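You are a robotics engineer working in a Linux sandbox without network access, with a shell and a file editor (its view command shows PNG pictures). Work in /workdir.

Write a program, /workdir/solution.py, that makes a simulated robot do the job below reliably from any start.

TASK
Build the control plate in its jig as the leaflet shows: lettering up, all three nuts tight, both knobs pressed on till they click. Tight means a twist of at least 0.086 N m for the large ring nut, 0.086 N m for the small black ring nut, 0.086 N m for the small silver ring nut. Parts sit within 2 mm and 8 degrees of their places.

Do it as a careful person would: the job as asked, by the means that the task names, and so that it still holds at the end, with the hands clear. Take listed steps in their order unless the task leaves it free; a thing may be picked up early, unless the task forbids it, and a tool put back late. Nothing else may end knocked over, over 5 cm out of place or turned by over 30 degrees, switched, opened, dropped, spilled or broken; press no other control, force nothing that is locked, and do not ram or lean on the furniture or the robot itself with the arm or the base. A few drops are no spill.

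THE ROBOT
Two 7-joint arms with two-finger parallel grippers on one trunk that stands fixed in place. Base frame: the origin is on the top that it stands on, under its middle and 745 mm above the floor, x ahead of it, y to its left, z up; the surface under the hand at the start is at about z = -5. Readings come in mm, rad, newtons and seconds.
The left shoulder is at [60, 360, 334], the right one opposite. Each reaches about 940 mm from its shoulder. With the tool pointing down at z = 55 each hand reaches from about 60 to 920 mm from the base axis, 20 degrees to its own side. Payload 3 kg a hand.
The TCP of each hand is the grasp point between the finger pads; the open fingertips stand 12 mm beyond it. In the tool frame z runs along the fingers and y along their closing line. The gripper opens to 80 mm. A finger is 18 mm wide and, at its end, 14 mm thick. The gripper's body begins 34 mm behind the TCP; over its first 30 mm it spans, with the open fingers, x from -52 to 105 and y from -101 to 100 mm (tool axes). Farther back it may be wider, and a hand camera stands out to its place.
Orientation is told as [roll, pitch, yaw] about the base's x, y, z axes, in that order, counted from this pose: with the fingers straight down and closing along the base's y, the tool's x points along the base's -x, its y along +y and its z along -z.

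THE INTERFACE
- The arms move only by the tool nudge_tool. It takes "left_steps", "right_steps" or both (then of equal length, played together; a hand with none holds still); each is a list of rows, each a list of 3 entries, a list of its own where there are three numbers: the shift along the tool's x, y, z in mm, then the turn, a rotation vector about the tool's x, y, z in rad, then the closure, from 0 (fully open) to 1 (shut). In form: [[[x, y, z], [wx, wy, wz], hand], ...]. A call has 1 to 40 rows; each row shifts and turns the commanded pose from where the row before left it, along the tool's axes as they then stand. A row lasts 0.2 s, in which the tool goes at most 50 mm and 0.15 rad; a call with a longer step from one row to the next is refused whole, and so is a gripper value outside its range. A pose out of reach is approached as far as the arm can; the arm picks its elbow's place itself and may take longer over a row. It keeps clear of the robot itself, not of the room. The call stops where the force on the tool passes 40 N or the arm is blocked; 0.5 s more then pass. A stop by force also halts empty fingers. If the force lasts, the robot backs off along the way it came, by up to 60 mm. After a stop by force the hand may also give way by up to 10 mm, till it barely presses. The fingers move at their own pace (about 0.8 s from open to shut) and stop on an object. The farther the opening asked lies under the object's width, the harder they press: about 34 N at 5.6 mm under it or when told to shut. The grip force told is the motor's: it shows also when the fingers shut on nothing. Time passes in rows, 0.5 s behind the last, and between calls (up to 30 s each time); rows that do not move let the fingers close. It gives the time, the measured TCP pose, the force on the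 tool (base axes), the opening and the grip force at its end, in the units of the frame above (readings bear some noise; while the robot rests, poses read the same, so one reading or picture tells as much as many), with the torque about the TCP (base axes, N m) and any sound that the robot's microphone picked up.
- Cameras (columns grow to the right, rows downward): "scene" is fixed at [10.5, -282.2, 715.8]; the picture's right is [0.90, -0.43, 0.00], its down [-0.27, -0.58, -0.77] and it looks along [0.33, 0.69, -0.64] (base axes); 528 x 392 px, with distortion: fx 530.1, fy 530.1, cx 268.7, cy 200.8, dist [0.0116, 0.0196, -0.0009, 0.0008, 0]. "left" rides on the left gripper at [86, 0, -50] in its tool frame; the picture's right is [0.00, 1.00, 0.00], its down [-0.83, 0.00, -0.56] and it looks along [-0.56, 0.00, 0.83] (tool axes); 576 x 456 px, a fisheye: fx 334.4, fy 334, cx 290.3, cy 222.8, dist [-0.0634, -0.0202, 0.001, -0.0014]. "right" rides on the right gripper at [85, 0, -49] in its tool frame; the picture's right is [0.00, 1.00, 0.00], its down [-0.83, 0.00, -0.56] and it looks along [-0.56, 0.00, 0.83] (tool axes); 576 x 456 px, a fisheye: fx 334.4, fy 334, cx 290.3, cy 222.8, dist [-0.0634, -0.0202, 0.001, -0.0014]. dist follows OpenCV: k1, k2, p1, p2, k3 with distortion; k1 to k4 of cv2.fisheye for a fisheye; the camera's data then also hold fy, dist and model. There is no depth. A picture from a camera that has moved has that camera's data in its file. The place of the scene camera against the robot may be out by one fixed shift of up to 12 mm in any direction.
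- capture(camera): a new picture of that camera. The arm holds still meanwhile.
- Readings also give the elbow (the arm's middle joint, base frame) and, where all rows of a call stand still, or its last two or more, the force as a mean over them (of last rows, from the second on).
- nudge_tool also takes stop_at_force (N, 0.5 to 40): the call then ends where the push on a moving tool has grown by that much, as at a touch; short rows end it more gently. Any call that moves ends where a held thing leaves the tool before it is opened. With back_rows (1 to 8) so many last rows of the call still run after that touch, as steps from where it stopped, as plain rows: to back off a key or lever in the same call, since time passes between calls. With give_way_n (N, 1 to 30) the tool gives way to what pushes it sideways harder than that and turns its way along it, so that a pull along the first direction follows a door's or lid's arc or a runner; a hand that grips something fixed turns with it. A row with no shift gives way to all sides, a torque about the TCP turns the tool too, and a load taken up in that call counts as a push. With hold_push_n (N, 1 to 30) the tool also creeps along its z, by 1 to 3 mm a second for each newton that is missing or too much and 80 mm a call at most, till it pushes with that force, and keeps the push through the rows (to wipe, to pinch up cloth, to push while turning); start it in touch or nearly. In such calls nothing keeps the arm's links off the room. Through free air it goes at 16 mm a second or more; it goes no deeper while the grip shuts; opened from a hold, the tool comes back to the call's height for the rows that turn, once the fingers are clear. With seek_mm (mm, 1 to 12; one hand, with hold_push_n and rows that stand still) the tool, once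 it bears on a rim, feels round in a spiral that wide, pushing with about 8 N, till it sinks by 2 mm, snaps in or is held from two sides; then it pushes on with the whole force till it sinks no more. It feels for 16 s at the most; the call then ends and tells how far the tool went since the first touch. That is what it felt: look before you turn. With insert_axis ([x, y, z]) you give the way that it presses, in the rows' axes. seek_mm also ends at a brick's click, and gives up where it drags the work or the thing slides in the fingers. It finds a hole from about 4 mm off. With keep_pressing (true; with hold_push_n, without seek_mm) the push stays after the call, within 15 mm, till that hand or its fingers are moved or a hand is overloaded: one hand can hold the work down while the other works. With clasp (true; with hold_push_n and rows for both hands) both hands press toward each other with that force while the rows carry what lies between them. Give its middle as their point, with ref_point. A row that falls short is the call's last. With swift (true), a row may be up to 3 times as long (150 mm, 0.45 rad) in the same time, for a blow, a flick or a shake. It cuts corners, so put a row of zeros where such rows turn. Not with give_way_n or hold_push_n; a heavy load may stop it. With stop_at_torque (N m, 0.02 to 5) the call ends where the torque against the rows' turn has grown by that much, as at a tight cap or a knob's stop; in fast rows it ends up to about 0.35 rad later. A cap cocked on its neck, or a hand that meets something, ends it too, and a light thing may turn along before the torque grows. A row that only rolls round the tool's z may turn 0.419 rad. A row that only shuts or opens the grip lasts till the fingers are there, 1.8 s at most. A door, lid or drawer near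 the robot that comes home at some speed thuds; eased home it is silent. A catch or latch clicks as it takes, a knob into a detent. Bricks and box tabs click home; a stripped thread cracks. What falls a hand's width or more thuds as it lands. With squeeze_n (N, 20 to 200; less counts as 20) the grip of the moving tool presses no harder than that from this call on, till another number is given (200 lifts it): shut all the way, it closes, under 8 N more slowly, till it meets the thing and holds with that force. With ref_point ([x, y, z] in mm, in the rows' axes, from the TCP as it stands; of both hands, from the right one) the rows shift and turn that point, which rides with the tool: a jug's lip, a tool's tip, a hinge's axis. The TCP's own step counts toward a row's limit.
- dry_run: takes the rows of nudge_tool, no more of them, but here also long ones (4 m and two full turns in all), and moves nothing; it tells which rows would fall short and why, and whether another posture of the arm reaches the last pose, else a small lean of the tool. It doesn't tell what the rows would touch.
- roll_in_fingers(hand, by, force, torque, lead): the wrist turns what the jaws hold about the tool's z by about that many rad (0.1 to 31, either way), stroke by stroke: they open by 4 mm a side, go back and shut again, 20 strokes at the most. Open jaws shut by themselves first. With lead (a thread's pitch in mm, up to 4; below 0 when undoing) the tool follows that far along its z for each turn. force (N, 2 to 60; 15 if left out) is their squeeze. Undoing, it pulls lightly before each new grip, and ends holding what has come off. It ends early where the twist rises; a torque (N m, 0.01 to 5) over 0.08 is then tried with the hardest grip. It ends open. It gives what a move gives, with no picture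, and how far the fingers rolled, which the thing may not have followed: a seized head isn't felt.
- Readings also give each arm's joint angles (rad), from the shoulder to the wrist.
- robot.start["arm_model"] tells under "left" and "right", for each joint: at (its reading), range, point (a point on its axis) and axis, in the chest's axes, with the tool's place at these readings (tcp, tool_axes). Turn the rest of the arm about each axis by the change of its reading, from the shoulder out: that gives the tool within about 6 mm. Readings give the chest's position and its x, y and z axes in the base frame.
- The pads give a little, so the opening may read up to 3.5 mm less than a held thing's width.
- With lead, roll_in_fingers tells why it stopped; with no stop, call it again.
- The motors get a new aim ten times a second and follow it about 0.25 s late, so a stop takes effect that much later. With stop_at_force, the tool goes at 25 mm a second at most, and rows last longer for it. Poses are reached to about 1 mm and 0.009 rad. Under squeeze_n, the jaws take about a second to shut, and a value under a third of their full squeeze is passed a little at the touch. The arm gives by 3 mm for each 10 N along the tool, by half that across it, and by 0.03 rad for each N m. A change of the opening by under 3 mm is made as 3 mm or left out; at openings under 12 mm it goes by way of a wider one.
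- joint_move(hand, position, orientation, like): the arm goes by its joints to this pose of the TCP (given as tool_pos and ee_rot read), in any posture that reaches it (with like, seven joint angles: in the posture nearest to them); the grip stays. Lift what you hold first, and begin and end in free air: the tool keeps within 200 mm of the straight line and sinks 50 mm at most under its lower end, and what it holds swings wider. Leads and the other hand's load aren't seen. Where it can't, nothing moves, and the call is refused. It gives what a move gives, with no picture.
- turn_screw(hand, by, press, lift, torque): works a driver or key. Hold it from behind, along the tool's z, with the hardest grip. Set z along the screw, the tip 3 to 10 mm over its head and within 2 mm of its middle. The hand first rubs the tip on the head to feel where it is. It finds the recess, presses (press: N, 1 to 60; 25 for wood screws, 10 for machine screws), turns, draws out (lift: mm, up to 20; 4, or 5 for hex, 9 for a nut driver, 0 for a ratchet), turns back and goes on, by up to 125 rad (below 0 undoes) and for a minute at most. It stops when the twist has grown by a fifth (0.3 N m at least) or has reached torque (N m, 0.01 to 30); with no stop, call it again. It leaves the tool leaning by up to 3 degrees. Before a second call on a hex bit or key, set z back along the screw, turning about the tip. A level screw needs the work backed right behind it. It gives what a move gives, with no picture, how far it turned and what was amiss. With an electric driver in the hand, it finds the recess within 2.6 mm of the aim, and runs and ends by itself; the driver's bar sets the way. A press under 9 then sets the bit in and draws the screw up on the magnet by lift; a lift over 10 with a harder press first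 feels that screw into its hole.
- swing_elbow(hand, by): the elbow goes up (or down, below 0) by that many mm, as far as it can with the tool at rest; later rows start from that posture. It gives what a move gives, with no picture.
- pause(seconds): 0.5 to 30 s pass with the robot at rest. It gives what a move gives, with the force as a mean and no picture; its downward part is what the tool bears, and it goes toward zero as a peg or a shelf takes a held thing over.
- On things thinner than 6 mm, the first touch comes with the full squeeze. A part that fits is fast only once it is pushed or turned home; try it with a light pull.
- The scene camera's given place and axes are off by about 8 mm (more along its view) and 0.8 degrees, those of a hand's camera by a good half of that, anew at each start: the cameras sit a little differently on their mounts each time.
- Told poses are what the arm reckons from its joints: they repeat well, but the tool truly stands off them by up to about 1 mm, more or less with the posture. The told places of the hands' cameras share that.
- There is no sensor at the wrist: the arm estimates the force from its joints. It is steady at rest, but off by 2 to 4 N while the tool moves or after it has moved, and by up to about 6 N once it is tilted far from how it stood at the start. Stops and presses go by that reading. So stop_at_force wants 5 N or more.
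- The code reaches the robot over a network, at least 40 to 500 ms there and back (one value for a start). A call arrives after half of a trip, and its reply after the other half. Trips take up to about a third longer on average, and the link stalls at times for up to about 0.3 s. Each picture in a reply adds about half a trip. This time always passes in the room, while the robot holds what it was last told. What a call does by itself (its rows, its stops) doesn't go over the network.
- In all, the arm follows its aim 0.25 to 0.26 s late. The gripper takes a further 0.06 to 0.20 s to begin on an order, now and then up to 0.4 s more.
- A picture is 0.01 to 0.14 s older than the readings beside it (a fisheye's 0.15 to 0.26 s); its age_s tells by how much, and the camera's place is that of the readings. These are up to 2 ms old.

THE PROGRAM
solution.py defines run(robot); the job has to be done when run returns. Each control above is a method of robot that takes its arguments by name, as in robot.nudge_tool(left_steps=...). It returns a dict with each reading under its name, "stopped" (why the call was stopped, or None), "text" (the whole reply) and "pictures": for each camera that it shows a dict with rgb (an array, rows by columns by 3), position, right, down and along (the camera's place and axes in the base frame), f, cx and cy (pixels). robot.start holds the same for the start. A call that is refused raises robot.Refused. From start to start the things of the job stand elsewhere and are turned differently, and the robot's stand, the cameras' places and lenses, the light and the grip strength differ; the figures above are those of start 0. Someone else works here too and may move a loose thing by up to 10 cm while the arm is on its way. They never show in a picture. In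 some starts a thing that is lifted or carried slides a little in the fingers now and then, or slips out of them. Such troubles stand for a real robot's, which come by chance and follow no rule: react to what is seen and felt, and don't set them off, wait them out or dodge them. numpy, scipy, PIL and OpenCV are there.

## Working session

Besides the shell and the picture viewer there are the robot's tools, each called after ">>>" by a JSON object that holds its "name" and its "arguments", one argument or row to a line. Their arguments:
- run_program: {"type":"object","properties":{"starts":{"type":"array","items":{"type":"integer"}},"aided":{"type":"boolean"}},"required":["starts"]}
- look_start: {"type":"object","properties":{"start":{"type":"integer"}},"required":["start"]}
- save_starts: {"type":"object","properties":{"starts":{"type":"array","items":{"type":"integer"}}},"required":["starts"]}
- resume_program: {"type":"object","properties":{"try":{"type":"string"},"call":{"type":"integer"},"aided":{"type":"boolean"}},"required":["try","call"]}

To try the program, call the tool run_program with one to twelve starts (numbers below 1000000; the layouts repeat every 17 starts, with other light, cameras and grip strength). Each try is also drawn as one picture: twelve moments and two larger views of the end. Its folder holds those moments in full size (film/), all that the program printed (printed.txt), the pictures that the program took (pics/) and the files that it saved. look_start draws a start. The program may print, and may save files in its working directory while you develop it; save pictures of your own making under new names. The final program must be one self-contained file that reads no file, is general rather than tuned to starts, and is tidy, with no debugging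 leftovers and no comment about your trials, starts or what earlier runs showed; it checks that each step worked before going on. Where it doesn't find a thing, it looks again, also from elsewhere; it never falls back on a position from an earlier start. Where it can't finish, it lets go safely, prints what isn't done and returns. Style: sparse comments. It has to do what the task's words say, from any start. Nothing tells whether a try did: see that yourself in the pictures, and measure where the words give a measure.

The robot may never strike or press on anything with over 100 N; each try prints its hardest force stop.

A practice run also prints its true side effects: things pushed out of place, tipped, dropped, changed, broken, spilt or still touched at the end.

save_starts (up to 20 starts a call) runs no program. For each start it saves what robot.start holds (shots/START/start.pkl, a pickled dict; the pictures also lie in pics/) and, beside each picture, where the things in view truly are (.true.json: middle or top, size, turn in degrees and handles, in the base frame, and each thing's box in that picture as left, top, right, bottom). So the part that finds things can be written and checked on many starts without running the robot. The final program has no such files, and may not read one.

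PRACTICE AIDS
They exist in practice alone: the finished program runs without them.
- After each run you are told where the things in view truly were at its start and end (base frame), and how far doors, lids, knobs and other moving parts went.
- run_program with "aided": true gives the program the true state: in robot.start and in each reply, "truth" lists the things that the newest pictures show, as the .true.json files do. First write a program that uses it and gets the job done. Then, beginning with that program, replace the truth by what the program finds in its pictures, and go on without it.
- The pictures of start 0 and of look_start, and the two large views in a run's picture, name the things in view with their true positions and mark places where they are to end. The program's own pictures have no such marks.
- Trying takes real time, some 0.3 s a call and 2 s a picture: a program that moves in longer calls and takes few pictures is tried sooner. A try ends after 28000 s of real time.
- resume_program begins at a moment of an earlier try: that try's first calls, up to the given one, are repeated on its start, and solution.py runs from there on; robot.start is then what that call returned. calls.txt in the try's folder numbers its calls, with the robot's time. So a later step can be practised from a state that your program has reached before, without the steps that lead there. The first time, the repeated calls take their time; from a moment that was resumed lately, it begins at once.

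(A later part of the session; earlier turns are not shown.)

```bash
cd /workdir && cat src/p5.py src/p6.py; sed -n 172,200p src/p7.py
```

```text
# ---------------------------------------------------------------- the kit

# A place to grip a part: its middle, the width there, the hand's yaws, how low the fingers may reach, and a cost.
Hold = namedtuple("Hold", "point width yaws floor cost")
ACROSS_X, ACROSS_Y, ANY_WAY = (PI / 2, -PI / 2), (0, PI), tuple(np.arange(24) * PI / 12)


class Part:
    """seat and home are in the jig's frame. From the height entry the part goes straight down to its seat, or to
    within slack of it where it is then screwed or pressed; proud is how far it still stands above the seat."""

    def __init__(self, name, colour, shape, seat, entry, holds, home=None):
        self.name, self.colour, self.shape, self.entry, self.holds = name, colour, shape, entry, holds
        self.seat, self.home = Pose(seat), home and Pose(home)
        self.kind = name.split()[-1]
        self.round = self.kind in ("nut", "knob")
        self.period = {"pot": 2 * PI, "plate": 2 * PI, "switch": PI}.get(self.kind, 0.1)
        self.slack = {"nut": 7.0, "knob": 4.0}.get(self.kind, 3.2)
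        self.squeeze = 34 if self.kind == "plate" else 25
        self.stature = np.minimum(shape.middle, 12)
        self.pose = self.last_seen = self.proud = None
        self.barred = []

    def freedom(self, spread):
        return np.multiply(spread, [1] * 5 + [not self.round])

    def rest(self, R):
        """The part turned so, centred on the origin and touching the plane there."""
        return Pose([*-(R @ self.shape.middle)[:2], -(self.shape.corners @ R[2]).min()], R)

    def rests(self):
        """The ways that the part can stand or lie."""
        standing = [rz(yaw) for yaw in np.arange(0, self.period, PI / (36 if self.kind == "plate" else 12))]
        lying = [rz(yaw) @ ry(PI / 2) @ rz(roll) for yaw in ANY_WAY for roll in np.arange(0, self.period, PI / 2)]
        return [self.rest(R) for R in standing + lying * (self.kind != "plate")]

    def attitudes(self):
        """All the ways that the part may lean."""
        if self.kind == "plate":
            return [rz(yaw) @ rot([a, b, 0]) for yaw, a, b in grid(np.r_[:2 * PI:0.14], [-.4, 0, .4], [-.3, 0, .3])]
        return [rz(yaw) @ ry(tilt) @ rz(roll) for tilt in np.r_[0.17:PI / (2 if self.kind == "nut" else 1):0.35]
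                for yaw in np.r_[:2 * PI:0.35 / np.sin(tilt)] for roll in np.r_[:self.period:PI / 4]]

    def turned(self, pose, yaw, roll):
        """A resting pose turned on the spot about the upright and about the part's own axis."""
        return self.rest(rz(yaw) @ pose.R @ rz(roll)).moved(pose.p - self.rest(pose.R).p)


def kit():
    """The parts in the leaflet's order."""
    def pot(colour, x):
        holds = [Hold((0, 0, 22), 17.6, ACROSS_X, 11, 0), Hold((0, 0, 31), 7.8, ANY_WAY, 25.4, 1.5),
                 Hold((0, -3, 21), 23.5, ACROSS_Y, 11, 3), Hold((0, 0, 40), 6, ANY_WAY, 33.4, 6)]
        return Part(colour + " pot", colour, pot_shape(colour), (x, 0, POCKET_FLOOR), JIG_TOP, holds)

    def nut(name, colour, radius, x, home):
        return Part(name, colour, nut_shape(radius, colour), (x, 0, 36.7), 63 if x < 0 else 55,
                    [Hold((0, 0, 5), 2 * radius, ANY_WAY, 1, 0), Hold((0, 0, 3), 2 * radius, ANY_WAY, -20, 3)], (home, -45, POST))

    def knob(colour, x, home):
        return Part(colour + " knob", colour, knob_shape(colour), (x, 0, 44.3), 55,
                    [Hold((0, 0, 9), 19.5, ANY_WAY, -3, 0)], (home, 40, POST))

    return [Part("toggle switch", "cream", switch_shape(), (-PITCH, 0, POCKET_FLOOR), JIG_TOP,
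                 [Hold((0, 0, 22), 13, ACROSS_Y, 11, 0), Hold((0, 0, 22), 16.5, ACROSS_X, 11, 0.5),
                  Hold((0, 0, 31), 11.3, ANY_WAY, 26.4, 1.5)], (-245, -50, 0)),
            pot("blue", 0), pot("green", PITCH),
            Part("plate", "brass", plate_shape(), (0, 0, 34.7), 63,
                 [Hold((x, 0, z), 35.8, ACROSS_Y, -6, abs(x) / 16 + 2 * (z - 1))
                  for x in (0, -10, 10, -44, 44, -54, 54, -63, 63) for z in (1, 3.6)], (-199, 50.5, POST)),
            nut("large nut", "silver", 9.17, -PITCH, 140), nut("black nut", "black", 7.17, 0, 192),
            nut("silver nut", "silver", 7.17, PITCH, 244), knob("black", 0, 170), knob("cream", PITCH, 226)]


# ---------------------------------------------------------------- planning

# tool is the hand's pose in the part's frame, and clear its pose when drawn back from the part.
Grip = namedtuple("Grip", "cost tool clear width")
Transfer = namedtuple("Transfer", "cost grip goal height final")
PAD_POINTS = np.array([(x, 0, z) for z in (6, 7, 8, 8.7) for x in (0, -2.5, 2.5, -5, 5)])
GAP, LIFT, STROKE_STEP, INVERTED = 13.0, 14.0, PI / 12, -0.4


class Planner:
    """Finds the next transfer of a part: to its seat, or to a place where it can be gripped anew."""

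    def __init__(self, room, jig, part):
        self.room, self.jig, self.part, self.known = room, jig, part, {}

    def effort(self, pose):
        key = tuple(np.r_[pose.p, 100 * pose.R.ravel()].round())
            barred = any(norm(pose.p - bad.p) < 12 and norm(pose.R - bad.R) < 0.2 for bad in self.part.barred)
            self.known[key] = np.inf if barred else self.room.effort(pose)

    def grips(self, pose):
        """The ways to grip the part as it rests, the best first."""
        up, shape, found = pose.R[2], self.part.shape, []
        leans = np.radians(np.r_[-50:51:10, 55:71:2.5] if up[2] > 0.97 else np.r_[-180:180:5])
        for hold in self.part.holds[:1 if up[2] < INVERTED else None]:
            tips = grid([-9, 9], np.outer([-0.5, 0.5], hold.width + np.array([0, GAP, GAP + 28])).ravel(), [12])
            body = hand_points(hold.width)[60:]
            rolled = abs(up[2]) < 0.8 and hold.yaws is ANY_WAY
            for yaw, lean in product(np.arctan2(up[1], up[0]) + np.array([0, PI]) if rolled else hold.yaws, leans):
                R = downward(yaw, lean)
                if abs(up @ R[:, 1]) > 0.6 or up @ R[:, 2] > -0.3:
                    continue
                at = hold.point + (tips - PAD_POINTS[:, None]) @ R.T
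                fits = (at[..., 2].min(1) > hold.floor - 0.01) | (up[2] < INVERTED)
                fits &= self.room.distance(pose(at), 1.0).min(1) > 0.2
                for pad in PAD_POINTS[fits][:5 if self.part.kind == "nut" and not lean else 1]:
                    tool = Pose(hold.point - R @ pad, R)
                    if not ((tool(body) > shape.low) & (tool(body) < shape.high)).all(1).any():
                        back = 20 - min(0, tool.inv(shape.corners)[:, 2].min())
                        cost = hold.cost + 6 * np.arccos(min(1, -up @ R[:, 2])) + 0.3 * (pad[2] - 6 + abs(pad[0]) * self.part.round)
                        found.append(Grip(cost, tool, tool @ Pose([0, 0, -back]), hold.width))
        return sorted(found, key=first)

    def has_room(self, pose, grip, height):
        at = pose @ grip.tool
        return (self.room.clear(hand_points(grip.width + GAP), [at, pose @ grip.clear], 0)
                and self.room.clear(hand_points(grip.width), [at, at.raised(height)], 0))

    def access(self, pose, grip, height):
        """The effort of taking or leaving the part at a pose; infinite where the hand has no room."""
        at = pose @ grip.tool
        if not self.has_room(pose, grip, height) or self.effort(at) == np.inf:
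            return np.inf
        return (self.effort(at) + self.effort(at.raised(height)) + self.effort(pose @ grip.clear)) / 3

    @lru_cache(50)
    def has_ways(self, pose, grip, height):
        at, loaded = pose @ grip.tool, np.vstack([hand_points(grip.width), grip.tool.inv(self.part.shape.hull)])
        return (any(self.room.ways_in(hand_points(grip.width + GAP), pose @ grip.clear, at))
                and any(self.room.ways_in(loaded, at.raised(height), at)))

    def stroke(self, tool):
        """How far the hand can turn clockwise from a pose, and the effort of it."""
        efforts = [self.effort(tool @ Pose(R=rz(k * STROKE_STEP))) for k in range(1, 6)]
        steps = next((k for k, effort in enumerate(efforts) if effort == np.inf), len(efforts))
        return steps * STROKE_STEP, (sum(efforts[:steps]) + 30 * (len(efforts) - steps)) / len(efforts)

    def turns(self, tool):
        """The hand's poses while it works on the seated part."""
        return [tool, tool @ Pose(R=rz(self.stroke(tool)[0]))] if self.part.kind == "nut" else [tool]

    def transfers(self, pose, goals, height, final):
        screwed, bound = final and self.part.kind == "nut", np.inf
        # Held at a steep lean, a part shows end-on and cannot be measured well enough for its seat.
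        lean = 0.05 if screwed else 0.55 if final and self.room.daring <= 0 else PI
        for grip in takewhile(lambda g: g.cost < bound, self.grips(pose)):
            taking = self.access(pose, grip, LIFT) if PI - grip.tool.tilt <= lean else np.inf
            for extra, goal in goals if taking < np.inf else []:
                cost = grip.cost + taking + self.access(self.jig @ goal, grip, height)
                if cost < np.inf and self.has_ways(pose, grip, LIFT):
                    cost += 0.4 * norm(rotvec(self.jig.R @ goal.R @ pose.R.T))
                    cost += 2 * self.stroke(self.jig @ goal @ grip.tool)[1] if screwed else 0
                    if final and cost < bound and self.has_ways(self.jig @ goal, grip, height):
                        bound = cost
                    yield Transfer(cost + extra, grip, goal, height, final)

    def best(self, pose, goals, height, final, count, stages=None):
        """The cheapest transfer; with stages, one after which a plan of that depth leads on."""
        options = sorted(islice(self.transfers(pose, goals, height, final), count), key=first)
        for t in options[:25]:
            goal = self.jig @ t.goal
            if self.has_ways(goal, t.grip, height) and (stages is None or self.plan(goal, stages, 6)):
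                return t
        return None

    def spots(self, start, rest, on_jig=False):
        """Free places on the board or the jig to set the part down, with their costs."""
        points = grid(np.r_[-240:241:10], np.r_[-70:71:10], [0])
        if on_jig:
            points = np.vstack([grid([-78, -26, 26, 78], [-23, 0, 23], [JIG_TOP]), grid([-PITCH, 0, PITCH], [23], [JIG_TOP])])
        around, oblong = rest(self.part.shape.hull)[:, :2], self.part.kind == "plate"
        extent = np.abs(around).max(0) if oblong else np.full(2, norm(around, axis=1).max())
        patch = grid(*(np.linspace(-e, e, int(e / 3)) for e in extent + 4), [2])
        under = self.jig(points[:, None] + patch)
        free = np.minimum(self.room.distance(under, 2.0), self.room.distance(under + [0, 0, 10], 2.0)).min(1) > 1
        points = points[free & (on_jig | (self.room.distance(under, 3.0).max(1) < 3))]
        if rest.R[2] @ start.R[2] > 0.99:
            points = points[norm(self.jig(points) - start(self.part.shape.middle), axis=1) > 40]
        rails = [(-12, self.part.home @ Pose(R=rz(yaw))) for yaw in ACROSS_Y if oblong and start.apart(self.jig @ self.part.home) > 5]
        if not len(points):
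            return rails
        cost = (np.abs(norm((self.jig(points) - SHOULDER)[:, :2], axis=1) - 340) / 100
                + norm(self.jig(points) - start.p, axis=1) / 300 - self.room.distance(self.jig(points + [0, 0, 30])) / 10)
        chosen = []
        for i in np.argsort(cost):
            if on_jig or (len(chosen) < 4 and all(norm(points[i] - points[k]) > 35 for k in chosen)):
                chosen.append(i)
        return rails + [(cost[i], Pose(points[i], rz(yaw)) @ rest) for i in chosen for yaw in (ACROSS_Y if oblong else ANY_WAY[::2])]

    def way_to_drag(self, pose):
        """Where the shut fingers can bear on the part, and where they then take it; empty if there is no such way."""
        hull, centre, fingers = pose(self.part.shape.hull), pose(self.part.stature), hand_points(0)
        top = np.r_[centre[:2], hull[norm((hull - centre)[:, :2], axis=1) < 15, 2].max() + 12]
        margin, around = min(0, self.room.distance(hull).min()) - 0.5, rz(np.array(ANY_WAY))[:, :, 0]
        shifts = [s for s in 32 * around if self.room.clear(hull, [Pose(), Pose(s)], margin)]
        shifts.sort(key=lambda s: -self.room.distance(centre + s + 24 * around, 25.0).sum())
        starts = [Pose(top + offset, downward(yaw)) for offset in sorted(grid([-8, 0, 8], [-8, 0, 8], [0]), key=norm)
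                  for yaw in ANY_WAY]
        ways = ((start, start.moved(shift)) for shift in shifts for start in starts)
        return next((way for way in ways if self.room.clear(fingers, [way[0].raised(12), *way], 1) and self.effort(way[1]) < 12
                     and any(self.room.ways_in(fingers, way[0].raised(12), *way))), ())

    def plan(self, pose, stages, count=400, to_seat=True):
        """To the seat, else as far down this list as stages allows: stand the part on the board, stand it on the
        jig, turn it so that it can be stood up, move it anywhere."""
        part = self.part
        if pose.R[2, 2] < INVERTED:
            lying = [spot for roll in ANY_WAY[::6] for spot in self.spots(pose, part.rest(ry(PI / 2) @ rz(roll)))]
            return self.best(pose, lying, 10, False, 60) or self.best(pose, self.spots(pose, part.rest(pose.R)), 10, False, 60)
        seats = [(0, part.seat @ Pose(R=rz(yaw))) for yaw in (ANY_WAY if part.round else [0])]
        found = to_seat and self.best(pose, seats, part.entry + 7 - part.seat.p[2], True, count)
        same = Pose() if part.kind == "plate" else part.rest(pose.R)
        # A nut or knob falls onto its base from a lean, so it need not be righted all the way.
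        righting = unit(np.cross(pose.R[:, 2], [0, 0, 1])) * max(0, pose.tilt - 0.5)
        stood = part.rest(rot(righting) @ pose.R) if part.round else Pose()
        ways = [(stood, False, 0), (stood, True, 0), (same, False, 2), (same, False, None)]
        for rest, on_jig, later in ways[:stages]:
            found = found or self.best(pose, self.spots(pose, rest, on_jig), 10, False, count // 3, later)
        return found


# ---------------------------------------------------------------- the workplace

LEVEL, RESTING, FREE = [5, 5, 5, 0, 0, 0.1], [4, 4, 0.5, 0.002, 0.002, 0.15], [6, 6, 6, 0.3, 0.3, 0.3]
GROUNDS = ["table", "board", "jig", ("plate", "body")]


class Bench:
    """What is known of the workplace."""

    def __init__(self):
        self.room, self.parts, self.jig, self.foot = Room(), kit(), None, None
        self.plate = next(part for part in self.parts if part.kind == "plate")

    def set_jig(self, jig):
        self.jig, self.room.ceiling = jig, jig.p[2] + 56
        boxes = {"table": ([-900, -900, -100], [900, 900, -BOARD_DROP]), "board": ([-280, -100, -30], [280, 100, 0]),
                 "jig": ([-90, -35, 0], [90, 35, JIG_TOP]), "end cleats": ([-99, -16, 0], [99, 16, 10]),
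                 "left cleats": ([-86, -44, 0], [-58, 44, 10]), "right cleats": ([58, -44, 0], [86, 44, 10]),
                 "side wall": ([-600, -900, -100], [-320, 900, 1500]), "back wall": ([-900, 370, -100], [900, 900, 1500]),
                 "next board": ([305, -100, -30], [900, 100, 30])}
        for name, (low, high) in boxes.items():
            self.room.add(name, jig, low, high)
        self.room.add("next leaflet", jig @ Pose([370, 150, -BOARD_DROP], LEAFLET_LEAN), [0, 0, 0], [450, 100, 300])
        for part in self.parts:
            if part.kind == "plate":
                for x in (-27, 27):
                    self.room.add("rail %d" % x, jig @ part.home, [x - 4, -22, -POST], [x + 4, 22, 0])
            elif part.round:
                r = part.shape.high[0] - 1.5
                self.room.add(part.name + " post", jig @ part.home, [-r, -r, -POST], [r, r, part.shape.middle[2]])

    def set_leaflet(self, foot):
        self.foot = foot
        self.room.add("leaflet", foot @ Pose(R=LEAFLET_LEAN), [-216, -2, 0], [216, 100, 300])

    def set_part(self, part, pose):
        """Notes where a part rests; None while it is held or lost."""
        if part.pose is not None:
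            part.last_seen = part.pose(part.shape.middle)
        part.pose = pose
        self.room.place(part, pose)

    def planner(self, part, *seated):
        """A planner for a part in a room without it, and with some others taken as seated."""
        room = copy(self.room)
        room.boxes = dict(room.boxes)
        for other in (*seated, part):
            room.place(other, None if other is part else self.jig @ other.seat)
        return Planner(room, self.jig, part)

    def gets_barred(self, part):
        """Whether the parts that are fitted earlier would leave hardly a way to take this one."""
        def ways(planner):
            return len(list(islice((g for g in planner.grips(part.pose) if planner.access(part.pose, g, LIFT) < np.inf), 5)))
        return ways(self.planner(part, *self.parts[:self.parts.index(part)])) < ways(self.planner(part))

    def on_ground(self, points):
        """Points dropped onto whatever broad thing lies under them."""
        z = np.full(np.shape(points)[:-1], -np.inf)
        for name in set(GROUNDS) & set(self.room.boxes):
            centre, axes, half = self.room.boxes[name]
            over = (np.abs((points - centre) @ axes) < half)[..., :2].all(-1)
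            z = np.where(over, np.maximum(z, centre[2] + half[2]), z)
        return np.concatenate([points[..., :2], z[..., None]], -1)

    def others(self, *parts):
        return [(other.shape, other.pose) for other in self.parts if other not in parts and other.pose is not None]

    @staticmethod
    def spot_jig(view):
        poses = [Pose([300, 330, 9], rz(yaw - PI / 2)) for yaw in np.radians(np.r_[-24:25:3])]
        found = scan(view, JIG, poses, grid(np.r_[-120:121:4], np.r_[-220:221:4], [0]), 2.5)
        return max((fit(view, JIG, pose, [9, 9, 9, 0, 0, 0.1], (), (8, 5, 3, 2)) for _, pose in found[:3]),
                   key=second)

    def spot_leaflet(self, view):
        poses = [self.jig @ Pose([0, 170, -BOARD_DROP], rz(yaw) @ LEAFLET_LEAN) for yaw in np.radians(np.r_[-20:21])]
        shifts = grid(np.r_[-150:151:5], np.r_[-55:70:3], [0]) @ self.jig.R.T
        return scan(view, LEAFLET, poses, shifts, 2)[0][1] @ Pose(R=LEAFLET_LEAN.T)

    def leads(self, view, part, near, radius, count):
        """Places near a point where something like the part shows, as (strength, place) pairs."""
        xs, ys = np.r_[-310:370:2], np.r_[-260:240:2]
        ground = self.on_ground(self.jig(grid(xs, ys, [0])))
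        points = ground + part.stature
        scale, uv = view.focal[0] / norm(near - view.camera.p), view.project(points)
        blur = scale * (12 if part.kind == "plate" else part.shape.radius ** 0.5)
        heat = view.sample(uv.reshape(len(xs), -1, 2), cv2.GaussianBlur(view.salience(part.colour, scale * part.shape.high[0]), (0, 0), blur))
        free = view.inside(uv) & (self.room.distance(ground + [0, 0, 80], 3.0) > 2)
        free &= (self.foot.inv(points)[:, 1] < -3) | (abs(self.foot.inv(points)[:, 0]) > 215)
        for shape, pose in self.others(part, self.plate) + [(finger_shape(view.opening), view.tool)]:
            eye = pose.inv(view.camera.p)
            rays = unit(pose.inv(points) - eye)
            close = norm(np.cross(rays, shape.middle - eye), axis=1) < shape.radius
            free[close] &= np.isinf(shape.cast(eye, rays[close])[0])
        heat *= heat == ndimage.maximum_filter(heat, 7)
        heat = heat.ravel() * free / (1 + (norm((points - near)[:, :2], axis=1) / radius) ** 2)
        found = []
        for i in np.argsort(-heat)[:(heat > 0.25 * heat.max()).sum()]:
            if len(found) < count and all(norm((ground[i] - place)[:2]) > 0.6 * part.shape.radius for _, place in found):
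                found.append((heat[i] / heat.max(), ground[i]))
        return found

    def recognise(self, view, part, place):
        """The resting pose near a place that suits a picture best, and its score."""
        scale, reach = view.focal[0] / norm(place - view.camera.p), 6 + part.shape.radius / 3
        step = max(1.0, 1.3 / scale, part.shape.radius / 40)
        span = np.arange(-reach, reach, step)
        shifts = self.on_ground(place + grid(span, span, [0])) - place
        found = scan(view, part.shape, [rest.moved(place) for rest in part.rests()], shifts, 0.7 * step * scale)
        return max((fit(view, part.shape, pose, RESTING, (), (4, 2.5, 2)) for _, pose in found[:6]), key=second)

    def identify(self, view, part, near):
        """Like recognise, but from close by and more exactly."""
        places = [place for _, place in self.leads(view, part, near, 15, 1)] + [self.on_ground(near)]
        fits = [self.refine(view, part, max((self.recognise(view, part, place) for place in places), key=second)[0])]
        if part.home and norm((self.jig(part.home.p) - near)[:2]) < 20:
            fits.append(self.refine(view, part, self.jig @ part.home))
        return fits[-1] if fits[-1][1] > fits[0][1] - 0.05 else fits[0]

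    def is_post(self, part, pose):
        """Whether a fit has taken one of the round parts' posts for the part."""
        off = {other: self.jig.inv(pose(part.shape.middle)) - other.home(other.shape.middle) for other in self.parts if other.round}
        return any(norm(d[:2]) < 9 and (other is not part or abs(d[2]) > 3 or pose.tilt > 0.3) for other, d in off.items())

    def resolve(self, views, part, near):
        """The pose near a point that suits two pictures best, however the part leans, and its score."""
        (view, other), shape, step = views, part.shape, 0.4 * part.shape.radius ** 0.5
        a, b = (unit((self.leads(v, part, near, 15, 1) or [(0, near)])[0][1] + part.stature - v.camera.p) for v in views)
        depth = np.linalg.lstsq(np.c_[a, -b], other.camera.p - view.camera.p, rcond=None)[0][0]
        middle = view.camera.p + a * np.clip(depth, *(norm(near - view.camera.p) + np.array([-45, 20])))
        poses, span = [Pose(middle - R @ shape.middle, R) for R in part.attitudes()], np.r_[-6:7] * step
        found = scan(view, shape, poses, grid(span, span, [0]) @ view.camera.R.T, 1.4 * step)
        poses = [fit(view, shape, pose, FREE, (), (3 * step, 4, 2.5))[0] for _, pose in found[:40]]
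        poses = [pose for _, pose in scan(other, shape, poses, np.outer(np.r_[-25:26], a), 2.5)[:10]]
        for _ in range(3):
            pose, score = max((fit(view, shape, pose, FREE, self.others(part), (9, 6, 4, 2.5, 2), also=[other])
                               for pose in poses), key=second)
            poses = [pose @ Pose(R=rz(roll)) for roll in np.r_[:part.period:PI / 6]]
        return pose, score

    def refine(self, view, part, pose):
        """The best fit near a resting pose, whichever side of the part shows, and its score."""
        span, spread, others = np.r_[-6:6.1:0.5], part.freedom(RESTING), self.others(part)
        fits = [fit(view, part.shape, pose, spread, others)]
        step = PI if part.kind == "plate" else PI / 2 if pose.tilt > 0.3 else PI / 6
        for roll in np.arange(-part.period / 2, part.period / 2, step):
            poses = [part.turned(pose, yaw, roll) for yaw in ([0] if part.round else np.r_[-6:7:2] / part.shape.radius)]
            start = scan(view, part.shape, poses, grid(span, span, [0]), 1.5)[0][1]
            found, score = fit(view, part.shape, start, spread, others, (4, 2.5, 2))
            fits.append((found, score - 0.02 * abs(roll) / PI))
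        return best_fit(view, part.shape, fits)

    def jig_score(self, view, jig, held):
        """How well the jig's edges show at a pose, the long and the short ones alike; 0 where too few are in sight."""
        edge = visible(JIG, self.others() + [held])(view, view.camera.inv @ jig)
        short = abs(edge[1][:, 1]) > 0.5
        if short.sum() < 6 or (~short).sum() < 24:
            return 0.0
        clarity, offset = view.match(view.camera.inv @ jig, edge, 2)[2:]
        return np.mean([np.mean(clarity * np.exp(-(offset / 1.2) ** 2), where=chosen) for chosen in (short, ~short)])

    def refit_jig(self, view, held):
        """The jig as it shows from here, which takes out the arm's error in this posture."""
        others, span = self.others() + [held], np.r_[-30:31:1.5]
        if not self.jig_score(view, self.jig, held):
            return fit(view, JIG, self.jig, [0, 1, 0.5, 0, 0, 0.01], others, axes=self.jig.R)[0]
        jigs = [fit(view, JIG, self.jig, LEVEL, others, (8, 5, 3, 2))[0]]
        if self.jig_score(view, jigs[0], held) < 0.72:
            found = scan(view, JIG, [self.jig @ Pose(R=rz(yaw)) for yaw in np.r_[-6:7] / 50], grid(span, span, [0]), 3)
            jigs += [fit(view, JIG, pose, RESTING, others)[0] for _, pose in found[:3]]
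        score, jig = max(((self.jig_score(view, jig, held), jig) for jig in jigs), key=first)
        if score < 0.4:
            raise Trouble("the jig is not where it was")
        if score > 0.72 and norm((jig.p - self.jig.p)[:2]) > 3.5:
            self.shift_board(Pose([*jig.p[:2], self.jig.p[2]], rz(jig.yaw)) @ self.jig.inv)
        return jig

    def shift_board(self, shift):
        """Notes that the board has slid, with all that is on it."""
        for part in self.parts:
            if part.pose is not None and self.on_ground(part.pose.p)[2] > self.jig.p[2] - 1:
                self.set_part(part, shift @ part.pose)
        self.set_jig(shift @ self.jig)

    def over_seat(self, view, part):
        """The best fit on the part's way down to its seat, its score, and how far it has yet to go."""
        seat = self.refit_jig(view, (part.shape, self.jig @ part.seat)) @ part.seat
        others, spread = self.others(part) + [(JIG_BLOCK, self.jig)], part.freedom([.1, .1, 3, .01, .01, .02])
        pose, score = max((fit(view, part.shape, seat.raised(rise), spread, others, (5, 3, 2))
                           for rise in np.arange(0, part.slack + 1, 1.3)), key=second)
        return pose, score, pose.p[2] - seat.p[2]
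        else:
            arm.feel(grasp)
        if grasp.inv(arm.pose.p)[2] < -3.5:
            arm.line(pose @ grip.clear)
            raise OutOfReach("the fingers met something beside the %s" % part.name)
        arm.jaws(0, part.squeeze)
        arm.load, arm.taken_at = grip.tool.inv(part.shape.hull), arm.pose
        if abs(arm.opening - grip.width + 0.5) > 3:
            self.let_go(grip.width + GAP, norm(grip.tool.p - grip.clear.p))
            raise Trouble("the grip on the %s is not as planned" % part.name)
        tool = pose.inv @ arm.pose
        tool = tool @ Pose([0, tool.inv(grip.tool.p)[1], 0])
        arm.line(arm.aim.raised(LIFT))
        return tool

    def let_go(self, opening, back):
        """Opens the fingers and draws them back, as far as the arm can."""
        self.arm.load = NOTHING
        self.arm.jaws(min(opening, 80))
        with suppress(OutOfReach):
            self.arm.line(self.arm.aim @ Pose([0, 0, -back]))

    def in_hand(self, view, part, tool):
        """Measures the hand's pose in the frame of the part that it holds."""
        held, pad = view.tool @ tool.inv, view.tool @ Pose([0, 0, 6])
        twirls = np.r_[-0.4:0.41:0.2] if part.kind in ("pot", "switch") else [0]
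        fits = [fit(view, part.shape, held, part.freedom([.5, .5, .3, .002, .002, .01]))]
        starts = [pad @ Pose(R=ry(swing)) @ pad.inv @ held @ Pose(R=rz(twirl))
                  for swing in np.r_[-0.6:0.61:0.1] for twirl in twirls]
```

```bash
cd /workdir && cat src/p3.py src/p4.py
```

```text
# ---------------------------------------------------------------- shapes

# For each colour, a direction in RGB in which it stands out from its surroundings.
CONTRAST = {"blue": (-.7, -.3, 1), "green": (-1, 1.1, -.2), "brass": (.4, .4, -1.3), "brown": (.8, -1.3, .2),
            "black": (-.4, -.4, -.4), "hole": (-.4, -.4, -.4), "silver": (-.4, 0, .8), "cream": (-.8, 1, 0),
            "graphite": (-.6, 0, .6), "paper": (.6, .4, -.2), "striped": (.8, -1.3, .2), "mirror": (0, 0, 0),
            "bore": (0, 0, 0), None: (0, 0, 0)}


def agrees(step, contrast):
    return (step * contrast).sum(-1) >= -0.1 * norm(step, axis=-1) * norm(contrast, axis=-1)


def tint(rgb, colour):
    """How far white-balanced colours lean toward one colour; None if that one has no telling hue."""
    r, g, b = np.moveaxis(rgb / (rgb.mean(-1, keepdims=True) + 20), -1, 0)
    return {"blue": b - np.maximum(r, g) - 0.08, "green": g - np.maximum(r, b) - 0.08,
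            "brass": np.minimum(r, g) - b - 0.27, "brown": 0.8 * r - 1.3 * g + 0.2 * b + 0.11}.get(colour)


class Solid:
    """A convex outline drawn up along z, tapering if asked."""

    def __init__(self, outline, z0, z1, colour, ends=None, taper=1.0):
        outline = np.array(outline, float)
        n = len(outline)
        low, high = np.c_[outline, np.full(n, z0)], np.c_[outline * taper, np.full(n, z1)]
        self.corners = np.vstack([low, high])
        self.normals = np.vstack([unit(np.cross(np.roll(low, -1, 0) - low, high - low)), [0, 0, -1], [0, 0, 1]])
        self.offsets = np.r_[(self.normals[:n] * low).sum(1), -z0, z1]
        self.colours = [list(CONTRAST).index(c) for c in [colour] * n + [ends or colour] * 2]
        self.edges = [(high[i], high[(i + 1) % n]) for i in range(n)]
        if z1 - z0 > 0.1:
            self.edges += [(low[i], low[(i + 1) % n]) for i in range(n)] + list(zip(low, high))


def box(x0, x1, y0, y1, *rest, **more):
    return Solid([(x0, y0), (x1, y0), (x1, y1), (x0, y1)], *rest, **more)


def rod(radius, *rest, x=0.0, **more):
    a = np.arange(24) * PI / 12
    return Solid(np.c_[x + radius * np.cos(a), radius * np.sin(a)], *rest, **more)


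class Shape:
    def __init__(self, solids, spacing=1.0):
        self.solids = solids
        self.corners = np.vstack([s.corners for s in solids])
        self.low, self.high = self.corners.min(0), self.corners.max(0)
        self.middle = np.array([0, 0, (self.low[2] + self.high[2]) / 2])
        self.radius = norm(self.corners - self.middle, axis=1).max()
        samples = [(a + (b - a) * (k + .5) / n, unit(b - a), i) for i, s in enumerate(solids) for a, b in s.edges
                   for n in [max(1, round(norm(b - a) / spacing))] for k in range(n)]
        self.points, self.tangents, self.owner = map(np.array, zip(*samples))
        self.hull = self.points[np.unique((self.points / 7).round(), axis=0, return_index=True)[1]]

    def cast(self, eye, rays):
        """Depth, solid and colour that each ray meets first."""
        depth, solid = np.full(len(rays), np.inf), np.full(len(rays), -1)
        colour = solid.copy()
        for i, s in enumerate(self.solids):
            slope = rays @ s.normals.T
            t = (s.offsets - s.normals @ eye) / np.where(slope == 0, 1e-12, slope)
            entries = np.where(slope < 0, t, -np.inf)
            enter = entries.max(1)
            hit = (enter < np.where(slope < 0, np.inf, t).min(1)) & (enter < depth) & (enter > 0)
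            depth[hit], solid[hit], colour[hit] = enter[hit], i, np.take(s.colours, entries[hit].argmax(1))
        return depth, solid, colour

    def outline(self, eye, stride=1):
        """Visible points where two colours meet, with tangents, sideways directions and the contrast across."""
        points, tangents, owner = self.points[::stride], self.tangents[::stride], self.owner[::stride]
        to = points - eye
        across = unit(np.cross(to, tangents))
        (d0, s0, c0), (d1, s1, c1) = (self.cast(eye, unit(to + e * across)) for e in (-0.02, 0.02))
        keep = (c0 != c1) & ((s0 == owner) | (s1 == owner)) & (np.minimum(d0, d1) > norm(to, axis=1) - 2)
        contrast = np.array(list(CONTRAST.values()))
        return points[keep], tangents[keep], across[keep], (contrast[c1] - contrast[c0])[keep]


# ---------------------------------------------------------------- seeing

class View:
    """A fisheye picture from the hand camera; mount is the camera's true pose on the tool."""

    def __init__(self, picture, tool, mount, opening):
        self.rgb = np.asarray(picture["rgb"], np.float32)
        self.focal = np.array([picture["f"], picture["fy"]])
        self.centre = np.array([picture["cx"], picture["cy"]])
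        self.bend = np.r_[np.array(picture["dist"])[3::-1], 1]
        self.tool, self.mount, self.opening = tool, mount, opening

    @property
    def camera(self):
        return self.tool @ self.mount

    def pixels(self, v):
        r = np.hypot(v[..., 0], v[..., 1]) + 1e-9
        angle = np.minimum(np.arctan2(r, v[..., 2]), 1.3)
        return v[..., :2] * (angle * np.polyval(self.bend, angle ** 2) / r)[..., None] * self.focal + self.centre

    def project(self, points):
        return self.pixels(self.camera.inv(points))

    def sample(self, uv, image=None):
        uv = uv.astype(np.float32)
        return cv2.remap(self.rgb if image is None else image, uv[..., 0], uv[..., 1], cv2.INTER_LINEAR,
                         borderMode=cv2.BORDER_REPLICATE)

    def inside(self, uv, border=4):
        size = np.array(self.rgb.shape[1::-1])
        return ((uv > border) & (uv < size - border)).all(-1) & (norm((uv - self.centre) / self.focal, axis=-1) < 0.92)

    def slopes(self, blur):
        """Colour gradients along columns and rows, relative to the brightness."""
        smooth = cv2.GaussianBlur(self.rgb, (0, 0), blur)
        scale = np.float32(np.hypot(blur, 1)) / (1.5 + 0.1 * smooth.mean(2, keepdims=True))
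        return [np.gradient(smooth, axis=axis) * scale for axis in (1, 0)]

    def salience(self, colour, radius):
        """How much each pixel hints at a thing of that colour and radius in pixels."""
        heat = tint(self.rgb, colour)
        if heat is None:
            around = cv2.medianBlur(self.rgb.clip(0, 255).astype(np.uint8), 2 * int(min(2 * radius, 100)) + 1)
            change = (self.rgb - around) / (around.mean(2, keepdims=True) + 30)
            heat = change @ CONTRAST[colour] if colour == "black" else norm(change, axis=2)
        return heat.clip(0).astype(np.float32)

    def match(self, seen, outline, reach):
        """Looks across each outline point for the edge. seen maps the outline into the camera's frame."""
        points, tangents, across, contrast = outline
        uv = self.pixels(seen(points))
        along = unit(self.pixels(seen(points + 0.1 * tangents)) - uv)
        normal = along[:, ::-1] * [1, -1]
        normal *= np.sign(((self.pixels(seen(points + 0.1 * across)) - uv) * normal).sum(1))[:, None]
        steps = np.arange(-reach - 2, reach + 2.01, 0.5)
        line = uv[:, None] + steps[:, None] * normal[:, None]
        profile = sum(self.sample(line + k * along[:, None]) for k in (-1.5, -.5, .5, 1.5)) / 4
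        slope = ndimage.gaussian_filter1d(profile, 1.6, axis=1, order=1, mode="nearest") * 2
        strength = norm(slope, axis=2)
        rating = strength * np.where(agrees(slope, contrast[:, None]), 1, 0.3) * np.exp(-(steps / reach) ** 2)
        peaks = (strength >= np.roll(strength, 1, 1)) & (strength > np.roll(strength, -1, 1)) & (abs(steps) <= reach)
        k, rows = np.clip((rating * peaks).argmax(1), 1, len(steps) - 2), np.arange(len(uv))
        a, b, c = (strength[rows, k + i] for i in (-1, 0, 1))
        offset = steps[k] + 0.25 * np.clip((c - a) / np.maximum(2 * b - a - c, 1e-6), -1, 1)
        clarity = np.clip(b / (1.5 + 0.1 * profile[rows, k].mean(1)), 0, 1) * peaks[rows, k] * self.inside(uv)
        return uv + offset[:, None] * normal, normal, clarity, offset


def solve(links, x, priors, reaches=(6, 4, 2.5, 2)):
    """Fits parameters so that outlines fall on edges. links(x) lists (view, outline function, pose in the camera).

    Returns them with the share of each outline that lies on clear edges.
    """
    for reach in reaches:
        found = []
        for view, outline, seen in links(x):
            edge = outline(view, seen)
            found.append((edge[0], *view.match(seen, edge, reach)) if len(edge[0]) else None)

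        def misses(x):
            return [((view.pixels(seen(f[0])) - f[1]) * f[2]).sum(1) if f else np.zeros(0)
                    for (view, _, seen), f in zip(links(x), found)]

        def residuals(x):
            return np.concatenate(misses(x) + [priors(x)])

        clarity = np.concatenate([f[3] if f else [] for f in found])
        for width in (reach, reach / 2, reach / 4):
            r = residuals(x)
            weight = np.r_[clarity / np.sqrt(1 + (r[:len(clarity)] / width) ** 2), np.ones(len(r) - len(clarity))]
            J = np.array([residuals(x + d) - r for d in 1e-5 * np.eye(len(x))]).T * 1e5
            x = x - np.linalg.lstsq(J * weight[:, None], r * weight, rcond=None)[0]
    return x, [float(np.mean(f[3] * np.exp(-(m / 1.2) ** 2))) if f else 0.0 for m, f in zip(misses(x), found)]


# ---------------------------------------------------------------- the parts

PITCH, JIG_TOP, POCKET_FLOOR, BOARD_DROP, POST = 52.0, 19.0, 10.0, 14.0, 7.0
LEAFLET_LEAN = rot([-0.47, 0, 0])


def rounded(x, y, radius, steps):
    return [((x - radius) * np.sign(np.cos(a + PI / 4)) + radius * np.cos(a + b),
             (y - radius) * np.sign(np.sin(a + PI / 4)) + radius * np.sin(a + b))
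            for a in np.arange(4) * PI / 2 for b in np.linspace(0, PI / 2, steps)]


def jig_shape():
    pocket = (JIG_TOP, JIG_TOP + 0.01, "hole")
    return Shape([Solid(rounded(89.73, 34.7, 5, 4), JIG_TOP - 0.01, JIG_TOP, "silver"),
                  box(-PITCH - 8.92, -PITCH + 8.92, -6.94, 6.94, *pocket),
                  *[box(x - 9.32, x + 9.32, -8.92, 8.92, *pocket) for x in (0, PITCH)],
                  *[box(x - 4.83, x + 4.83, -13, 0, *pocket) for x in (0, PITCH)]], 2.0)


def pot_shape(colour):
    return Shape([box(-6.9, 6.9, -7.1, 8, 0, 13, colour), box(-5.9, 5.9, -8.5, -7.1, .5, 12, "brown"),
                  box(-9, 9, -4.95, 4.95, 12.5, 13.8, "silver"), rod(8.5, 13, 20.85, colour),
                  rod(8.6, 20.85, 21.95, "silver"), rod(8.6, 21.95, 23.3, "brown"),
                  box(-7.9, 7.9, -12.9, 0, 21.95, 23.3, "brown"), rod(8.7, 23.3, 24.6, colour),
                  box(-8.8, 8.8, -2.5, 2.5, 19.4, 24.3, "silver"), rod(3.92, 24.6, 33.1, "brass"),
                  rod(2.98, 33.1, 43.25, "brass"), rod(2.98, 43.25, 44.15, "brass", taper=0.7)])


def switch_shape():
    return Shape([box(-8.35, 8.35, -6.5, 6.5, 0, 5, "striped"), box(-7, 7, -6.2, 6.2, 5, 15, "striped"),
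                  *[box(x - .6, x + .6, -5.1, 5.1, 5, 23.4, "mirror") for x in (-7.55, 7.55)],
                  box(-8, 8, -6.5, 6.5, 23.3, 24.7, "silver"), rod(5.65, 24.7, 33.2, "silver"),
                  rod(1.5, 33.2, 39.8, "mirror"), rod(2.45, 39.8, 48.2, "cream", taper=1.66),
                  rod(4.07, 48.2, 51.1, "cream", taper=0.85), rod(3.46, 51.1, 52.8, "cream", taper=0.4)])


def plate_shape():
    return Shape([Solid(rounded(78, 17.88, 9.2, 2), 0, 2, "brass"),
                  *[rod(r, 2, 2.01, "hole", x=x) for r, x in ((6.2, -PITCH), (4.33, 0), (4.33, PITCH))]], 2.0)


def nut_shape(radius, colour):
    sides, ends = ("mirror", "silver") if colour == "silver" else ("black", "graphite")
    return Shape([rod(radius, 0, 5.9, sides, ends=ends), rod(radius - 2.9, 5.9, 5.91, "bore")])


def knob_shape(colour):
    return Shape([rod(9.75, 0, 14.5, colour), rod(9.5, 14.5, 17.2, colour, taper=0.64),
                  rod(6.1, 17.2, 18, colour, taper=0.33)])


def finger_shape(opening):
    spans = [(9.5, 0, 15, -6.5, 12.3), (11.5, 7, 31, -35, -6)]
    return Shape([box(-x, x, *sorted([s * (opening / 2 + a), s * (opening / 2 + b)]), z0, z1, "black")
                  for s in (-1, 1) for x, a, b, z0, z1 in spans] + [box(-22, 22, -110, 110, -60, -33, "black")], 500)


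def pad_outline(opening):
    """The edges of the dark finger pads, as the hand camera sees them."""
    edges = [((7.2, 1, 10.96), (7.2, 8.5, 10.96), (0, 0, 1)), ((8.8, 9.27, 9), (8.8, 9.35, -4.5), (0, 1, 0)),
             ((6, 8, -5.7), (-7, 8, -5.7), (0, 1, 0)), ((-8.05, 1.5, -5.7), (-8.05, 7, -5.7), (-1, 0, 0))]
    rows = [(np.add(point, [0, opening / 2, 0]) * side, unit(np.subtract(b, a)) * side, out * side, [0.4] * 3)
            for side in np.array([[1, 1, 1], [1, -1, 1]]) for a, b, out in edges for point in np.linspace(a, b, 8)]
    return [np.array(column, float) for column in zip(*rows)]


JIG, JIG_BLOCK = jig_shape(), Shape([box(-90, 90, -35, 35, 0, JIG_TOP, "silver")], 500)
LEAFLET = Shape([box(-210, 210, 0, 0.01, 0, 120, "paper")], 6.0)


class Eye:
    """The left hand's camera."""

    def __init__(self, robot, arm):
        self.robot, self.arm, self.gain = robot, arm, np.ones(3, np.float32)
        self.mount = self.told_mount = arm.pose.inv @ self.told_camera(robot.capture(camera="left")["pictures"]["left"])

    @staticmethod
    def told_camera(picture):
        return Pose(picture["position"], rot(rotvec(np.array([picture[k] for k in ("right", "down", "along")]).T)))

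    def look(self):
        picture = self.robot.capture(camera="left")["pictures"]["left"]
        view = View(picture, self.told_camera(picture) @ self.told_mount.inv, self.mount, self.arm.opening)
        view.rgb *= self.gain
        return view

    def balance(self, view, jig):
        """Takes the jig's top for white."""
        white = np.median(view.sample(view.project(jig(grid([-78, -26, 26, 78], [-25, 25], [JIG_TOP])))[None])[0], 0)
        view.rgb *= white.mean() / white
        self.gain *= white.mean() / white

    def find_pads(self, views):
        """The camera's shift on its mount, roughly, from where the pads show."""
        span = np.arange(-10, 10.1, 0.5)
        shifts = grid(span, span, span[::3]) @ np.array([[.53, 0, .85], [0, 1, 0], [-.85, 0, .53]])
        score = 0
        for view in views:
            points, tangents, out, _ = pad_outline(view.opening)
            to, light = points - self.told_mount.p, np.log(view.rgb.mean(2) + 8)
            across = unit(np.cross(to, tangents))
            across *= np.sign((across * out).sum(1))[:, None]
            a, b = (view.sample(view.pixels((to + e * across - shifts[:, None]) @ self.told_mount.R), light)
                    for e in (0.6, -0.6))
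            score = score + np.tanh(2 * (a - b)).mean(1)
        self.mount = self.told_mount.moved(shifts[score.argmax()])
        for view in views:
            view.mount = self.mount

    def calibrate(self, views, jigs):
        """Fits the mount to the pads and to the jig, which is level."""
        def links(x):
            mount = self.mount.moved(x[:3], x[3:6])
            return ([(view, lambda v, _: pad_outline(v.opening), mount.inv) for view in views] +
                    [(view, visible(JIG), (view.tool.moved(0, [y[4], y[5], 0]) @ mount).inv @ jig.moved(y[:3], [0, 0, y[3]]))
                     for view, jig, y in zip(views, jigs, x[6:].reshape(-1, 6))])
        spread = np.r_[[5] * 3, [0.02] * 3, [10, 10, 10, 0.1, 0.002, 0.002] * len(jigs)]
        x, scores = solve(links, np.zeros(len(spread)), lambda x: 0.4 * x / spread, (5, 3, 2, 2))
        self.mount = self.mount.moved(x[:3], x[3:6])
        for view in views:
            view.mount = self.mount
        return scores


def visible(shape, others=()):
    """An outline function that leaves out what the fingers and the other (shape, pose) pairs hide."""
    def outline(view, seen):
        edge = shape.outline(seen.inv.p)
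        to = seen(edge[0])
        keep = view.inside(view.pixels(to))
        for other, pose in [(finger_shape(view.opening), view.tool), *others]:
            back = pose.inv @ view.camera
            for side in (-0.8, 0.8):
                rays = unit(to + side * edge[2] @ seen.R.T) @ back.R.T
                keep &= other.cast(back.p, rays)[0] > norm(to, axis=1) + 0.5
        return [column[keep] for column in edge]
    return outline


def fit(view, shape, pose, spread, others=(), reaches=(6, 4, 2.5, 2), axes=np.eye(3), also=()):
    """Refines a pose. spread tells how far it may shift along the axes and turn about its middle.

    Each further view in also may be off by a small shift of its own.
    """
    def placed(x):
        turned = pose.moved(axes @ x[:3], axes @ x[3:6])
        return turned.moved((pose.R - turned.R) @ shape.middle)

    def links(x):
        return [(v, visible(shape, others), v.camera.inv @ placed(x).moved(shift))
                for v, shift in zip((view, *also), (0, *x[6:].reshape(-1, 3)))]

    spread = np.maximum([*spread, *[0.15] * 3 * len(also)], 1e-6)
    x, scores = solve(links, np.zeros(len(spread)), lambda x: x / spread, reaches)
    return placed(x), np.mean(scores)


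def scan(view, shape, poses, shifts, blur):
    """Slides each pose to where its outline lies best on edges. Returns (score, pose) pairs, the best first."""
    slopes, found = view.slopes(blur), []
    for pose in poses:
        edge = shape.outline(pose.inv(view.camera.p), 1 + len(shape.points) // 600)
        points, tangents, across, contrast = (column[::1 + len(column) // 120] for column in edge)
        places = pose(points) + shifts[:, None]
        uv = view.project(places)
        along = unit(view.project(places + 0.1 * tangents @ pose.R.T) - uv).astype(np.float32)
        du, dv = (view.sample(uv, slope) for slope in slopes)
        step = dv * along[..., :1] - du * along[..., 1:]
        sharp = norm(step, axis=2) - norm(du * along[..., :1] + dv * along[..., 1:], axis=2)
        scores = (np.tanh(sharp.clip(0)) * agrees(step, contrast) * view.inside(uv)).mean(1)
        found.append((scores.max(), pose.moved(shifts[scores.argmax()])))
    return sorted(found, key=first, reverse=True)


def face_colours(view, shape, pose, colour):
    """The picture's colours where faces of one colour should show, and those faces' share of the whole shape."""
    eye = pose.inv(view.camera.p)
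    points = grid(*np.linspace(shape.low, shape.high, 9).T)
    colours = shape.cast(eye, unit(points - eye))[2]
    chosen = colours == list(CONTRAST).index(colour)
    return view.sample(view.project(pose(points))[None])[0][chosen], chosen.sum() / (colours >= 0).sum()


def shows_colour(view, shape, pose, colour):
    """Whether the faces that should have a colour do."""
    rgb = face_colours(view, shape, pose, colour)[0]
    if len(rgb) < 10:
        return True
    rgb = np.median(rgb, 0)
    if colour in ("blue", "green"):
        return tint(rgb, colour) > -0.02
    light = rgb[1] / np.percentile(view.rgb, 65)
    return light < 0.45 if colour == "black" else light > 0.33


def best_fit(view, shape, fits):
    """The best of some (pose, score) pairs. Brown faces tell which way a nearly round part is turned."""
    def merit(pose, score):
        rgb, share = face_colours(view, shape, pose, "brown")
        return score - share * (tint(rgb, "brown") < 0).sum() / max(len(rgb), 1)
    return max(fits, key=lambda pair: merit(*pair))
```

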